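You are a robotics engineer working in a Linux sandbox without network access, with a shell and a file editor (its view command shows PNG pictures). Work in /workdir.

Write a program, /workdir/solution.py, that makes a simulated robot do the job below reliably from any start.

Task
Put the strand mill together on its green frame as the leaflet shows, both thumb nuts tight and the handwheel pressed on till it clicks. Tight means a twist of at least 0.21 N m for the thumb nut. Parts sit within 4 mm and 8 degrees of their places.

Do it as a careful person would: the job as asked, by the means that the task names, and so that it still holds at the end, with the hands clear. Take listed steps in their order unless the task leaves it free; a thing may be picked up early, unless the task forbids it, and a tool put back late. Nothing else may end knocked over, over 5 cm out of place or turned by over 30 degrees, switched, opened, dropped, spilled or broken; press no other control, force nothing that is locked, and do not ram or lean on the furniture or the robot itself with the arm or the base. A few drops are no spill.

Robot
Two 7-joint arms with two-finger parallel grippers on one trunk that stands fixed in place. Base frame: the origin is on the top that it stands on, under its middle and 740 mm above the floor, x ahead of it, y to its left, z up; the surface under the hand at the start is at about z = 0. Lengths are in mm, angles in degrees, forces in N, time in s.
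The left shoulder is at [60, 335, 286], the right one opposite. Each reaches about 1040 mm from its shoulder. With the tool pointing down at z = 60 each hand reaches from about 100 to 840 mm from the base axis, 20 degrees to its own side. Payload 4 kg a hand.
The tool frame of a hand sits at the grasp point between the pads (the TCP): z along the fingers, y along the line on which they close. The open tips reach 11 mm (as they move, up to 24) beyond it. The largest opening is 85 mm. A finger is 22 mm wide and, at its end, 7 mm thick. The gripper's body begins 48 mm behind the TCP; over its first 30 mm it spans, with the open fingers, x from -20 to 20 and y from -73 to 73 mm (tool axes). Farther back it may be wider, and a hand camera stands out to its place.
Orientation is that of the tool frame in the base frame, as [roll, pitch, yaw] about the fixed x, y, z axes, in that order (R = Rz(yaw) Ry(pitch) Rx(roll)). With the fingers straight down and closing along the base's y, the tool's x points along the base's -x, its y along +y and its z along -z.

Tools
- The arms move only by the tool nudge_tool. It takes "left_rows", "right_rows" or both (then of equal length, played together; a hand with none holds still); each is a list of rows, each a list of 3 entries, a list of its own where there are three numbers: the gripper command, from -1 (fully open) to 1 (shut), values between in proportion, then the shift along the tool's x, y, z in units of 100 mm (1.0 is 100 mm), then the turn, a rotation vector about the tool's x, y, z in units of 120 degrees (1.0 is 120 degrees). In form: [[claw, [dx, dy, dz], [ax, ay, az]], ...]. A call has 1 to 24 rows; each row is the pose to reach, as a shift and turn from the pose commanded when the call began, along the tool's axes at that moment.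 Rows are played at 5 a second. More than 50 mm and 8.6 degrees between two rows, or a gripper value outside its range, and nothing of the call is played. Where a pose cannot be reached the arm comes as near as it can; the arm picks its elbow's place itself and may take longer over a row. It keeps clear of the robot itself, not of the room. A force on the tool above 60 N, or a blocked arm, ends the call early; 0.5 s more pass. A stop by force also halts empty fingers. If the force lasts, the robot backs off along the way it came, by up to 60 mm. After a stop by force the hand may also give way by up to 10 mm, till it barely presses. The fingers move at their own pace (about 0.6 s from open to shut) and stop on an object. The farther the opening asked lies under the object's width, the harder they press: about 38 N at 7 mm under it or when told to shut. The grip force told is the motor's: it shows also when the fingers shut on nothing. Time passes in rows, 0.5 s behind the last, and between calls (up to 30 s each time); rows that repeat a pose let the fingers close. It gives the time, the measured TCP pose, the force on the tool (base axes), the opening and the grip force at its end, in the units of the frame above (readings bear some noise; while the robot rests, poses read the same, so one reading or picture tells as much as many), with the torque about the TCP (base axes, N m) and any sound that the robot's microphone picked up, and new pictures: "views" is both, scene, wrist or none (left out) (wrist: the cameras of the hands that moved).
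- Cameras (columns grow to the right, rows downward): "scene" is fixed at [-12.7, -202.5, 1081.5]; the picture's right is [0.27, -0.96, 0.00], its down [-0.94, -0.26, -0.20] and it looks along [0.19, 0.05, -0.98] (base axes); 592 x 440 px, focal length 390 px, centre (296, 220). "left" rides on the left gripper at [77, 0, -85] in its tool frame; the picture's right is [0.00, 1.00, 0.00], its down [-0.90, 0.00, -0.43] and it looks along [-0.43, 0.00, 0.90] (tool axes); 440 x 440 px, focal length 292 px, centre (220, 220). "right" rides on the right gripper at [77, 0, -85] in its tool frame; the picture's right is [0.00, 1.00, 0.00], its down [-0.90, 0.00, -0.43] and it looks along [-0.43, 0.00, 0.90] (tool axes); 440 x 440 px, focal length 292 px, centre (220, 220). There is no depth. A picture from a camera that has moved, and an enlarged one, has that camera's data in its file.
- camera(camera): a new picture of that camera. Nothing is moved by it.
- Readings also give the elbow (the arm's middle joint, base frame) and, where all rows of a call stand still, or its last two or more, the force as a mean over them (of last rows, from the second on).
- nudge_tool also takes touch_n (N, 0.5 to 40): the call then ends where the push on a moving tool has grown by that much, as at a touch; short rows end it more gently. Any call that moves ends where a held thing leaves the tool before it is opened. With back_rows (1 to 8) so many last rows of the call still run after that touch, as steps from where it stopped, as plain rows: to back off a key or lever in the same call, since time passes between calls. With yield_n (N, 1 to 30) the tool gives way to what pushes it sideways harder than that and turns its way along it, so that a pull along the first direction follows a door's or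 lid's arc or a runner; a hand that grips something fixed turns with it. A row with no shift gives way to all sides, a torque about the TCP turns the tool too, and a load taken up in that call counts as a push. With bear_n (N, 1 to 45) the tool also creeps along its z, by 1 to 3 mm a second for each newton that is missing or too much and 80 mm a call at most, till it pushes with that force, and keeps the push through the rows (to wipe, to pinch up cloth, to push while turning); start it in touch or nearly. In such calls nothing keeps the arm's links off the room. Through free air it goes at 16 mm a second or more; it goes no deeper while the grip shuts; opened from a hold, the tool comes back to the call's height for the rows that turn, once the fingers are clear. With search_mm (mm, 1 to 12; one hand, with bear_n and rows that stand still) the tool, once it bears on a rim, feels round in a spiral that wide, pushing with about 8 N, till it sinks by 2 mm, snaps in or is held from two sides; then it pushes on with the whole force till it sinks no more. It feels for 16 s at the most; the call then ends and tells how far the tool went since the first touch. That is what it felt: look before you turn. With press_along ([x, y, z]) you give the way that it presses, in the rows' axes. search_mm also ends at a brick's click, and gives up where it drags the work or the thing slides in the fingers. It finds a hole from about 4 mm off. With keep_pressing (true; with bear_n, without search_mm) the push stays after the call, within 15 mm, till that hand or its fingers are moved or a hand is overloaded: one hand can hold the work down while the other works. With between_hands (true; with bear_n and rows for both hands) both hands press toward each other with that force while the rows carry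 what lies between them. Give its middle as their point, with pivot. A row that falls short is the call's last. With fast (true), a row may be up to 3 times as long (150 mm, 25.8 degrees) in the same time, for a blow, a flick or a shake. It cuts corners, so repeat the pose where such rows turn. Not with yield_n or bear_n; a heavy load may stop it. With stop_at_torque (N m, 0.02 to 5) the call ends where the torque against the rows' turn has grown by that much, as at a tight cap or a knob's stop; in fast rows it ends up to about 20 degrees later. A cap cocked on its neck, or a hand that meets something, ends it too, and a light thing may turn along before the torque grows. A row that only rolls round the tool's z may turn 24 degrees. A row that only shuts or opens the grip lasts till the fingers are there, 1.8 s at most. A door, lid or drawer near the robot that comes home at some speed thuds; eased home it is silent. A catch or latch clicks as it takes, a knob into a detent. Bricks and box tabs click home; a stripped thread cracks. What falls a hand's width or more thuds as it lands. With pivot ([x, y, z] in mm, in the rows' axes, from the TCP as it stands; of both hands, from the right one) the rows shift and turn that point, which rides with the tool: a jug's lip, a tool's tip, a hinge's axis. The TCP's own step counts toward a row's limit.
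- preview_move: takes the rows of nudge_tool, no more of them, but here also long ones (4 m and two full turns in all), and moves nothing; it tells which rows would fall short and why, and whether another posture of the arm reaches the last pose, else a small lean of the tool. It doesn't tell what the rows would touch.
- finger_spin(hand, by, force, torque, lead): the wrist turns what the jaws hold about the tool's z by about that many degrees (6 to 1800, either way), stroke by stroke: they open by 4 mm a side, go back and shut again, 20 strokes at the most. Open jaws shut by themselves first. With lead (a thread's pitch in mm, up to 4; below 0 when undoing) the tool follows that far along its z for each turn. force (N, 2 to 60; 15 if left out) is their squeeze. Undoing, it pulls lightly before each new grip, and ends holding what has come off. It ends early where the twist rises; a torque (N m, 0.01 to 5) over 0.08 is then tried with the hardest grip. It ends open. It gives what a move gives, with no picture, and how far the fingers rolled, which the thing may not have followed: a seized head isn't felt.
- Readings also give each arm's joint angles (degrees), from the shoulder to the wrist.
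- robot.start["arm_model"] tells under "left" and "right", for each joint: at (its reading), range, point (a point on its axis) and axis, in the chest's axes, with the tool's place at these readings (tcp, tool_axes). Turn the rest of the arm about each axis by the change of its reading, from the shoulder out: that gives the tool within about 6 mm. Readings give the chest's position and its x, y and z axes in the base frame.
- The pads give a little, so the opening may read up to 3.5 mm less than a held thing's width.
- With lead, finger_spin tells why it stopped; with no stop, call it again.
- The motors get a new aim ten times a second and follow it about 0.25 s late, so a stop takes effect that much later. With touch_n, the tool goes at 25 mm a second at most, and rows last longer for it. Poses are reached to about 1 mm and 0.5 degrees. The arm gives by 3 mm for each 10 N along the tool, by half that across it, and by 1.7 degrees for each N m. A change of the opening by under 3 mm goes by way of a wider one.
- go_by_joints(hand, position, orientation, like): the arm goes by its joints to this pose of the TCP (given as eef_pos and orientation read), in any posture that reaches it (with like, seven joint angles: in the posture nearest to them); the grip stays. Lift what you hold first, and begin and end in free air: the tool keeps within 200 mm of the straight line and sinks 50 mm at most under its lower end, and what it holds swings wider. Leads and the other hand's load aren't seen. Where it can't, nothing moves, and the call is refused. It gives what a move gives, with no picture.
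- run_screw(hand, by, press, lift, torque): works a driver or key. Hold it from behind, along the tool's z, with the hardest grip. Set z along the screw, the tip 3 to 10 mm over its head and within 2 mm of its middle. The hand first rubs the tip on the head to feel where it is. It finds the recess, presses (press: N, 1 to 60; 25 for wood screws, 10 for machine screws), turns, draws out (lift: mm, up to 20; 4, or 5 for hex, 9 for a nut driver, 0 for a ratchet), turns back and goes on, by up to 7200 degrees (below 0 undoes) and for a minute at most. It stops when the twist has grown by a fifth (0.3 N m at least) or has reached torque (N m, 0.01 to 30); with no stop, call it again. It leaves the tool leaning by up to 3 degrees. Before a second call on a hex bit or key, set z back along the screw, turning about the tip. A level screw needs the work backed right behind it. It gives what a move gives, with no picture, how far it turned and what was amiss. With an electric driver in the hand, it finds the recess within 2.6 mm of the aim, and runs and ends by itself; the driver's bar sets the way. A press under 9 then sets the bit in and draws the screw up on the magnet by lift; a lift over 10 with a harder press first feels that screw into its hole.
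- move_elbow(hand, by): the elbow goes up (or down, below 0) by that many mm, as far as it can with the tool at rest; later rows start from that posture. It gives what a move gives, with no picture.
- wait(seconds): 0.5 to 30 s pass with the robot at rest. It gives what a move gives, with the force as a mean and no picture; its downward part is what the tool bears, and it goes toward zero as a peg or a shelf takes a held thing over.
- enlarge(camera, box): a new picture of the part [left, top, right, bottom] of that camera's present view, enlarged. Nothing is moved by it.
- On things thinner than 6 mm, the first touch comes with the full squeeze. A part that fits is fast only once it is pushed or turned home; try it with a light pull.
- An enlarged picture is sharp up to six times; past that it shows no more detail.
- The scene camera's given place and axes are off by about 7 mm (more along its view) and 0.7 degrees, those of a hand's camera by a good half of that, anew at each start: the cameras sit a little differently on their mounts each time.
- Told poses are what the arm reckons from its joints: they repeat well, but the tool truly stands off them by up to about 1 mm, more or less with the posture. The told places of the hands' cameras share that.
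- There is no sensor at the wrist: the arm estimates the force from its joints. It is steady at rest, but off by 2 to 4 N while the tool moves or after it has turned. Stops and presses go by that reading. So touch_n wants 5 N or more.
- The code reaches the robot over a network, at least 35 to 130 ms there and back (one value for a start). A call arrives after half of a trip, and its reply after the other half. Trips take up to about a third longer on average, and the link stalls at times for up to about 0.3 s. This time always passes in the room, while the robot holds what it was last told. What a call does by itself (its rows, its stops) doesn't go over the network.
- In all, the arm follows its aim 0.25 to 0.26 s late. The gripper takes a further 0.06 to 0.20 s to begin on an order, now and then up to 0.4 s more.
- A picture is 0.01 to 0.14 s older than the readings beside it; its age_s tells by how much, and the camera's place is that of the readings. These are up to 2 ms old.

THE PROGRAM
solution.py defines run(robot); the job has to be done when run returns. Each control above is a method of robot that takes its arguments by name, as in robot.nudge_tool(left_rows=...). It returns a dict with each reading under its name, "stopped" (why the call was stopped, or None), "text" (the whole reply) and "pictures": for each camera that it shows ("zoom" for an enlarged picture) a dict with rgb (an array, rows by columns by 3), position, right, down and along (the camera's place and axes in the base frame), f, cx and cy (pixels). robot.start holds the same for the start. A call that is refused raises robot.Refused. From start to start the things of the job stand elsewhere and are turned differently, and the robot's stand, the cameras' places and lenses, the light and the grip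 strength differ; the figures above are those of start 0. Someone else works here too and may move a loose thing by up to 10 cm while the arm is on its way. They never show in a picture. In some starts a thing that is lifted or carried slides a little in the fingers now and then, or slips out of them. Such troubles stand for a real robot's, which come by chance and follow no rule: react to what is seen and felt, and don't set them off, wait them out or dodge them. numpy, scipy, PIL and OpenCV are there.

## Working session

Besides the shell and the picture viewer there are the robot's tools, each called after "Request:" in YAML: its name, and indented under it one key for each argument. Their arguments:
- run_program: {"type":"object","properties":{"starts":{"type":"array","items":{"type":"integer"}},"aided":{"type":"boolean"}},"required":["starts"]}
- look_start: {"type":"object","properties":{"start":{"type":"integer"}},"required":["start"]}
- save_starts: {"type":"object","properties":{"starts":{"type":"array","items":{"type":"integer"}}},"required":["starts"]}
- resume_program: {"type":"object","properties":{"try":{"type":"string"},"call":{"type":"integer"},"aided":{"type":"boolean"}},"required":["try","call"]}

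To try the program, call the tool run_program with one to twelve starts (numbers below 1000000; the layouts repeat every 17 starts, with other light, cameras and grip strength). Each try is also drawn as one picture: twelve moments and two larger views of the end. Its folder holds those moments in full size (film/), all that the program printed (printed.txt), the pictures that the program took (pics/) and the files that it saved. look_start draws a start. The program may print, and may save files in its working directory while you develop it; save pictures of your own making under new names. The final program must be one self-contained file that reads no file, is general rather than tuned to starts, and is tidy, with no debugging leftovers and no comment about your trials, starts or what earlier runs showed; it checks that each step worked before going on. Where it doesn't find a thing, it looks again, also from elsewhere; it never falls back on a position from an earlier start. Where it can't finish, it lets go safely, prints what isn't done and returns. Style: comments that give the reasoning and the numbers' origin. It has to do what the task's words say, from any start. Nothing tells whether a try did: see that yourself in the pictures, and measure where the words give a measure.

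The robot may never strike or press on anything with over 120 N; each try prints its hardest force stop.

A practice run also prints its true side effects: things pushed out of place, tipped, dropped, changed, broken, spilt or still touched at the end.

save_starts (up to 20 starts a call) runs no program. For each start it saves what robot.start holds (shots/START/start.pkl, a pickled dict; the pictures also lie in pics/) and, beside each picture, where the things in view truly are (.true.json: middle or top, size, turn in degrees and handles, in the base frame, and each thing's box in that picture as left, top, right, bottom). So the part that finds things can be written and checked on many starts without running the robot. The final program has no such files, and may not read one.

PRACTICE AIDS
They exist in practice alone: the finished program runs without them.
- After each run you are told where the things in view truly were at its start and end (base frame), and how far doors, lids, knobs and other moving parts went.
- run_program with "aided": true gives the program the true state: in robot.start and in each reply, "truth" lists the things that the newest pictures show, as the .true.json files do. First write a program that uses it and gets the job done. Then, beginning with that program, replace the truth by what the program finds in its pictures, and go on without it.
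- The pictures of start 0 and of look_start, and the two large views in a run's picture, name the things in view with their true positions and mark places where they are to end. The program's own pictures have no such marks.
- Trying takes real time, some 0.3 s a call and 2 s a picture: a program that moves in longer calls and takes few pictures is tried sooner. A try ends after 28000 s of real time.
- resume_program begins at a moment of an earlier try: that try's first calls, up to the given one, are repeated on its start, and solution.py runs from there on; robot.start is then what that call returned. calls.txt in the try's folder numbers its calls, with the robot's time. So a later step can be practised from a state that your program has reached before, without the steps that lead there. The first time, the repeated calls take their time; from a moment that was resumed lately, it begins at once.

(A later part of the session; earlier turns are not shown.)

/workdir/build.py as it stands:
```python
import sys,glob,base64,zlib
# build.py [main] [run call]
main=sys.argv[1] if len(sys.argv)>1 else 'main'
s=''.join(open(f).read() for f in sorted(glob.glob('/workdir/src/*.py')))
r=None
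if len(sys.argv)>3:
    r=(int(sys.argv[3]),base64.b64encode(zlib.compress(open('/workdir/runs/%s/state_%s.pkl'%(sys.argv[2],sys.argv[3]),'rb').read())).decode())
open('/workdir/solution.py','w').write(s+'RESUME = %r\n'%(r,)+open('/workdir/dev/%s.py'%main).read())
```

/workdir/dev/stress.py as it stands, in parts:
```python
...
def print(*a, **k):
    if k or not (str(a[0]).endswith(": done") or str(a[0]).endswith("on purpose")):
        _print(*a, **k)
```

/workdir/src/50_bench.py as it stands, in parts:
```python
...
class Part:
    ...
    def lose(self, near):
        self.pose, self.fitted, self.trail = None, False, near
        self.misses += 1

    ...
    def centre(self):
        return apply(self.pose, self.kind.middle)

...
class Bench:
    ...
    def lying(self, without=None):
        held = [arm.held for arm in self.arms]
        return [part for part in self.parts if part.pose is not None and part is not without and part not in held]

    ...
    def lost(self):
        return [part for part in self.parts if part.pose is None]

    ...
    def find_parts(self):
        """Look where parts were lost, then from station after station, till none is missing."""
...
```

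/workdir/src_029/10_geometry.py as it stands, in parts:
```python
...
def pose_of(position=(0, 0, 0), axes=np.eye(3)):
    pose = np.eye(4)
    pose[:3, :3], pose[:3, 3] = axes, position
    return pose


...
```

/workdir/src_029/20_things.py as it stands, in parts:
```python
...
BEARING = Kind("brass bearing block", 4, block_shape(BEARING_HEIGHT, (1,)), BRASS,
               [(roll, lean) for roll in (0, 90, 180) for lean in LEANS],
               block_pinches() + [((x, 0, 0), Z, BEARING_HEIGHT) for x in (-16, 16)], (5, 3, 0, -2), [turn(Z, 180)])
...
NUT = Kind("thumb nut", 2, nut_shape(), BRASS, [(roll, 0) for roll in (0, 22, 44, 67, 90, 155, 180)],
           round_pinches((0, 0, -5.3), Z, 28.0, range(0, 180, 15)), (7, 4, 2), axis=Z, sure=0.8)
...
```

Request:
run_program:
  starts: [113,114,115,116]

```text
start 113: the program ran to its end; ended at 2073 s after 707 calls; force stops 0; side effects: none; picture: runs/032_start113/film.png
truly, at the start (base frame, mm): brass bearing block middle [134.0, 80.0, 8.0], turned 47.0 degrees; black spacer block middle [265.0, -26.0, 26.0], turned -178.0 degrees; brass bearing block middle [313.0, 289.0, 18.0], turned -104.0 degrees; brass bearing block middle [274.0, 175.0, 18.0], turned -164.0 degrees; black spacer block middle [364.0, 152.0, 26.0], turned -167.0 degrees; brass bearing block middle [410.0, 264.0, 18.0], turned -104.0 degrees; top plate middle [378.0, -30.0, 15.0], turned 87.0 degrees; silver grooved roller middle [282.0, -271.0, 32.0], turned 12.0 degrees; white grooved roller middle [347.0, -252.0, 32.0], turned 6.0 degrees; thumb nut middle [121.0, -32.0, 8.0], turned 89.0 degrees; thumb nut middle [216.0, -68.0, 18.0], turned 114.0 degrees; red handwheel middle [436.0, -329.0, 38.0],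 turned -171.0 degrees; mill leaflet middle [605.0, -94.0, 133.0], turned -86.0 degrees; roller board middle [356.0, -261.0, 17.0], turned -81.0 degrees; block board middle [344.0, 209.0, 5.0], turned -104.0 degrees
truly, at the end (base frame, mm): brass bearing block middle [270.0, -110.0, 87.0], turned -90.0 degrees; brass bearing block middle [270.0, 30.0, 42.0], turned -90.0 degrees; black spacer block middle [270.0, 30.0, 64.0], turned -90.0 degrees; brass bearing block middle [270.0, 31.0, 87.0], turned 90.0 degrees; top plate middle [270.0, -39.0, 109.0], turned -90.0 degrees; silver grooved roller middle [270.0, -48.0, 49.0], turned -180.0 degrees; white grooved roller middle [270.0, -39.0, 80.0], turned 0.0 degrees; thumb nut middle [246.0, 30.0, 109.0], turned -97.0 degrees; thumb nut middle [294.0, -110.0, 109.0], turned 23.0 degrees; red handwheel middle [271.0, -146.0, 49.0], turned 0.0 degrees; gold divider middle [219.0, -525.0, 22.0], turned -90.0 degrees; gold divider middle [255.0, -525.0, 22.0], turned -90.0 degrees; gold divider middle [291.0, -525.0, 22.0], turned -90.0 degrees; gold divider middle [327.0, -525.0, 22.0], turned -90.0 degrees; red gift box middle [305.0, -755.0, 26.0], turned -90.0 degrees; divider rack middle [273.0, -525.0, 9.0], turned -90.0 degrees
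looking round: done
left lower bearing block: done
right lower bearing block: done
silver roller: done
left spacer block: done
right spacer block: stopped in row 1 (right hand): the held thing left the tool; the commanded pose is now the measured one
right spacer block: done
white roller: done
left upper bearing block: the brass bearing block has shifted in the fingers
left upper bearing block: done
right upper bearing block: done
top plate: done
left thumb nut: done
right thumb nut: done
handwheel: done
hands clear: done
The strand mill is together.

start 114: the program ran to its end; ended at 1562 s after 523 calls; force stops 0; side effects: none; picture: runs/032_start114/film.png
truly, at the start (base frame, mm): brass bearing block middle [175.0, 3.0, 8.0], turned 76.0 degrees; black spacer block middle [188.0, 83.0, 16.0], turned -155.0 degrees; brass bearing block middle [206.0, 338.0, 18.0], turned -91.0 degrees; brass bearing block middle [264.0, 209.0, 18.0], turned 110.0 degrees; black spacer block middle [412.0, 304.0, 16.0], turned 106.0 degrees; brass bearing block middle [306.0, 336.0, 18.0], turned -91.0 degrees; top plate middle [421.0, 62.0, 15.0], turned -87.0 degrees; silver grooved roller middle [222.0, -239.0, 32.0], turned 5.0 degrees; white grooved roller middle [289.0, -228.0, 32.0], turned -1.0 degrees; thumb nut middle [152.0, -61.0, 8.0], turned -96.0 degrees; thumb nut middle [366.0, -78.0, 8.0], turned 66.0 degrees; red handwheel middle [368.0, -314.0, 38.0], turned -178.0 degrees; mill leaflet middle [609.0, 31.0, 133.0], turned -94.0 degrees; roller board middle [297.0, -237.0, 17.0], turned -88.0 degrees; block board middle [255.0, 267.0, 5.0], turned -91.0 degrees
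truly, at the end (base frame, mm): brass bearing block middle [270.0, 80.0, 42.0], turned 90.0 degrees; black spacer block middle [270.0, 80.0, 64.0], turned -90.0 degrees; brass bearing block middle [270.0, -60.0, 87.0], turned -90.0 degrees; brass bearing block middle [270.0, -61.0, 42.0], turned 90.0 degrees; black spacer block middle [270.0, -61.0, 64.0], turned 90.0 degrees; brass bearing block middle [270.0, 79.0, 87.0], turned -90.0 degrees; top plate middle [270.0, 9.0, 109.0], turned -90.0 degrees; silver grooved roller middle [270.0, 2.0, 49.0], turned 0.0 degrees; white grooved roller middle [270.0, 10.0, 80.0], turned -180.0 degrees; thumb nut middle [246.0, 80.0, 109.0], turned -117.0 degrees; thumb nut middle [294.0, -60.0, 109.0], turned -141.0 degrees; red handwheel middle [270.0, -96.0, 49.0], turned 180.0 degrees; red gift box middle [305.0, -705.0, 26.0], turned -90.0 degrees; gold divider middle [219.0, -475.0, 22.0], turned -90.0 degrees; gold divider middle [255.0, -475.0, 22.0], turned -90.0 degrees; gold divider middle [291.0, -475.0, 22.0], turned -90.0 degrees
looking round: done
left lower bearing block: done
right lower bearing block: done
silver roller: done
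left spacer block: done
right spacer block: done
white roller: done
left upper bearing block: done
right upper bearing block: done
top plate: the top plate is not seen where it lay
top plate: the top plate no longer lies where it did
top plate: done
left thumb nut: done
right thumb nut: done
handwheel: done
hands clear: done
The strand mill is together.

start 115: the program ran to its end; ended at 1729 s after 601 calls; force stops 0; side effects: none; picture: runs/032_start115/film.png
truly, at the start (base frame, mm): brass bearing block middle [443.0, 270.0, 8.0], turned 125.0 degrees; black spacer block middle [105.0, -3.0, 16.0], turned -149.0 degrees; brass bearing block middle [207.0, 265.0, 18.0], turned -90.0 degrees; brass bearing block middle [305.0, 76.0, 9.0], turned 115.0 degrees; black spacer block middle [51.0, 151.0, 16.0], turned 15.0 degrees; brass bearing block middle [307.0, 265.0, 18.0], turned -90.0 degrees; top plate middle [375.0, -20.0, 15.0], turned -84.0 degrees; silver grooved roller middle [192.0, -298.0, 32.0], turned 6.0 degrees; white grooved roller middle [258.0, -286.0, 32.0], turned 0.0 degrees; thumb nut middle [414.0, -191.0, 8.0], turned -163.0 degrees; thumb nut middle [68.0, -187.0, 8.0], turned -57.0 degrees; red handwheel middle [339.0, -371.0, 38.0], turned -177.0 degrees; mill leaflet middle [565.0, -8.0, 133.0], turned -86.0 degrees; block board middle [257.0, 195.0, 5.0], turned -90.0 degrees; roller board middle [267.0, -295.0, 17.0], turned -87.0 degrees
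truly, at the end (base frame, mm): brass bearing block middle [221.0, 30.0, 42.0], turned -90.0 degrees; black spacer block middle [220.0, 31.0, 64.0], turned 90.0 degrees; brass bearing block middle [220.0, -110.0, 42.0], turned 90.0 degrees; black spacer block middle [220.0, -110.0, 64.0], turned -90.0 degrees; brass bearing block middle [220.0, -110.0, 87.0], turned 90.0 degrees; top plate middle [220.0, -39.0, 109.0], turned -90.0 degrees; silver grooved roller middle [220.0, -48.0, 49.0], turned 0.0 degrees; white grooved roller middle [220.0, -41.0, 80.0], turned 0.0 degrees; thumb nut middle [244.0, -110.0, 109.0], turned 53.0 degrees; thumb nut middle [196.0, 30.0, 109.0], turned 25.0 degrees; red handwheel middle [220.0, -146.0, 49.0], turned 0.0 degrees; gold divider middle [241.0, -525.0, 22.0], turned -90.0 degrees; gold divider middle [205.0, -525.0, 22.0], turned -90.0 degrees; gold divider middle [277.0, -525.0, 22.0], turned -90.0 degrees; gold divider middle [169.0, -525.0, 22.0], turned -90.0 degrees; red gift box middle [255.0, -755.0, 26.0], turned -90.0 degrees
looking round: done
left lower bearing block: the brass bearing block has slipped out of the fingers
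left lower bearing block: done
right lower bearing block: the brass bearing block has slipped out of the fingers
right lower bearing block: done
silver roller: done
left spacer block: done
right spacer block: done
white roller: done
left upper bearing block: done
right upper bearing block: done
top plate: done
left thumb nut: done
right thumb nut: done
handwheel: done
hands clear: done
The strand mill is together.

start 116: the program ran to its end; ended at 1507 s after 506 calls; force stops 0; side effects: none; picture: runs/032_start116/film.png
truly, at the start (base frame, mm): brass bearing block middle [262.0, 145.0, 18.0], turned 119.0 degrees; black spacer block middle [37.0, 144.0, 16.0], turned -12.0 degrees; brass bearing block middle [114.0, 67.0, 8.0], turned 74.0 degrees; black spacer block middle [251.0, 293.0, 26.0], turned -172.0 degrees; brass bearing block middle [377.0, 426.0, 18.0], turned -106.0 degrees; top plate middle [384.0, 20.0, 15.0], turned -97.0 degrees; silver grooved roller middle [146.0, -158.0, 32.0], turned 4.0 degrees; white grooved roller middle [212.0, -148.0, 32.0], turned -3.0 degrees; thumb nut middle [437.0, 163.0, 8.0], turned -169.0 degrees; thumb nut middle [148.0, 118.0, 8.0], turned -176.0 degrees; red handwheel middle [289.0, -237.0, 38.0], turned -179.0 degrees; mill leaflet middle [608.0, -1.0, 133.0], turned -92.0 degrees; block board middle [310.0, 372.0, 5.0], turned -106.0 degrees; roller board middle [221.0, -158.0, 17.0], turned -89.0 degrees
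truly, at the end (base frame, mm): black spacer block middle [270.0, 40.0, 64.0], turned -90.0 degrees; brass bearing block middle [270.0, 39.0, 87.0], turned -90.0 degrees; brass bearing block middle [270.0, 40.0, 42.0], turned -90.0 degrees; black spacer block middle [270.0, 180.0, 64.0], turned 90.0 degrees; top plate middle [271.0, 111.0, 109.0], turned -90.0 degrees; white grooved roller middle [270.0, 110.0, 80.0], turned 180.0 degrees; thumb nut middle [294.0, 40.0, 109.0], turned 152.0 degrees; thumb nut middle [246.0, 180.0, 109.0], turned -76.0 degrees; red handwheel middle [270.0, 4.0, 49.0], turned 180.0 degrees; red gift box middle [305.0, -605.0, 26.0], turned -90.0 degrees; orange laddu middle [240.0, -764.0, 23.0], turned 90.0 degrees; orange laddu middle [313.0, -764.0, 23.0], turned -129.0 degrees; square steel tray middle [313.0, -837.0, 6.0], turned -90.0 degrees; gold divider middle [219.0, -375.0, 22.0], turned -90.0 degrees; gold divider middle [255.0, -375.0, 22.0], turned -90.0 degrees; gold divider middle [291.0, -375.0, 22.0], turned -90.0 degrees
looking round: done
left lower bearing block: the brass bearing block has slid too far in the fingers
left lower bearing block: done
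right lower bearing block: done
silver roller: done
left spacer block: done
right spacer block: done
white roller: done
left upper bearing block: done
right upper bearing block: done
top plate: done
left thumb nut: done
right thumb nut: done
handwheel: done
hands clear: done
The strand mill is together.
```

```bash
cd /workdir && n=$(grep -m1 "^STEP" runs/030_start215/trace.txt | awk '{print $(NF-3)}'); echo $n; cp dev/main.py dev/stale.py; cat >> dev/stale.py <<'E'


def experiment(F, robot):
    b = F.bench
    near = lambda k, p: min((q for q in b.parts if q.kind is k), key=lambda q: np.linalg.norm(q.centre[:2] - p))
    block, nut = near(BEARING, (134, 80)), near(NUT, (121, -32))
    nut.pose = pose_of((block.centre - nut.centre) * [1, 1, 0] + [2, 3, 0]) @ nut.pose
    block.lose(np.array([200., -20, 150]))
    b.find_parts()
    print(len(b.lost()), "lost;", [(q.kind.name[:5], q.centre.round().tolist()) for q in b.lying() if q.kind in (BEARING, NUT)])
E
python3 build.py stale 030_start215 $n
```

```text
77
```

Request:
resume_program:
  try: "030_start215"
  call: 77

```text
start 215: the program ran to its end; ended at 240 s after 18 calls; force stops 0; side effects: none; picture: runs/033_start215/film.png
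truly, at the start (base frame, mm): brass bearing block middle [134.0, 80.0, 8.0], turned 47.0 degrees; black spacer block middle [265.0, -26.0, 26.0], turned -178.0 degrees; brass bearing block middle [313.0, 289.0, 18.0], turned -104.0 degrees; brass bearing block middle [274.0, 175.0, 18.0], turned -164.0 degrees; black spacer block middle [364.0, 152.0, 26.0], turned -167.0 degrees; brass bearing block middle [410.0, 264.0, 18.0], turned -104.0 degrees; top plate middle [378.0, -30.0, 15.0], turned 87.0 degrees; silver grooved roller middle [282.0, -271.0, 32.0], turned 12.0 degrees; white grooved roller middle [347.0, -252.0, 32.0], turned 5.0 degrees; thumb nut middle [121.0, -32.0, 8.0], turned 89.0 degrees; thumb nut middle [216.0, -68.0, 18.0], turned 114.0 degrees; red handwheel middle [436.0, -329.0, 38.0], turned -171.0 degrees; mill leaflet middle [605.0, -94.0, 133.0], turned -86.0 degrees; block board middle [344.0, 209.0, 5.0], turned -104.0 degrees; roller board middle [356.0, -261.0, 17.0], turned -81.0 degrees
truly, at the end (base frame, mm): brass bearing block middle [134.0, 80.0, 8.0], turned 47.0 degrees; black spacer block middle [265.0, -26.0, 26.0], turned -178.0 degrees; brass bearing block middle [313.0, 289.0, 18.0], turned -104.0 degrees; brass bearing block middle [274.0, 175.0, 18.0], turned -164.0 degrees; black spacer block middle [364.0, 152.0, 26.0], turned -167.0 degrees; brass bearing block middle [410.0, 264.0, 18.0], turned -104.0 degrees; top plate middle [378.0, -30.0, 15.0], turned 87.0 degrees; silver grooved roller middle [282.0, -271.0, 32.0], turned 12.0 degrees; white grooved roller middle [347.0, -252.0, 32.0], turned 5.0 degrees; thumb nut middle [121.0, -32.0, 8.0], turned 89.0 degrees; thumb nut middle [216.0, -68.0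, 18.0], turned 114.0 degrees; red handwheel middle [436.0, -329.0, 38.0], turned -171.0 degrees; gold divider middle [219.0, -525.0, 22.0], turned -90.0 degrees; gold divider middle [255.0, -525.0, 22.0], turned -90.0 degrees; gold divider middle [291.0, -525.0, 22.0], turned -90.0 degrees; gold divider middle [327.0, -525.0, 22.0], turned -90.0 degrees
0 lost; [('brass', [410.0, 266.0, 14.0]), ('brass', [312.0, 291.0, 14.0]), ('brass', [274.0, 172.0, 13.0]), ('brass', [133.0, 81.0, 7.0]), ('thumb', [215.0, -70.0, 14.0]), ('thumb', [120.0, -32.0, 10.0])]
```

```bash
cd /workdir && python3 final.py && cmp solution.py tmp/final_032.py && echo SAME && wc solution.py && ls runs | tail -20
```

```text
unused def run
2131 lines; longest 130 over 130: [] over 120: 52
SAME
  2130  14597 114847 solution.py
029_start110
029_start111
029_start112
029_start113
030_start199
030_start200
030_start201
030_start202
030_start203
030_start204
030_start207
030_start209
030_start211
030_start215
031_start204
032_start113
032_start114
032_start115
032_start116
033_start215
```

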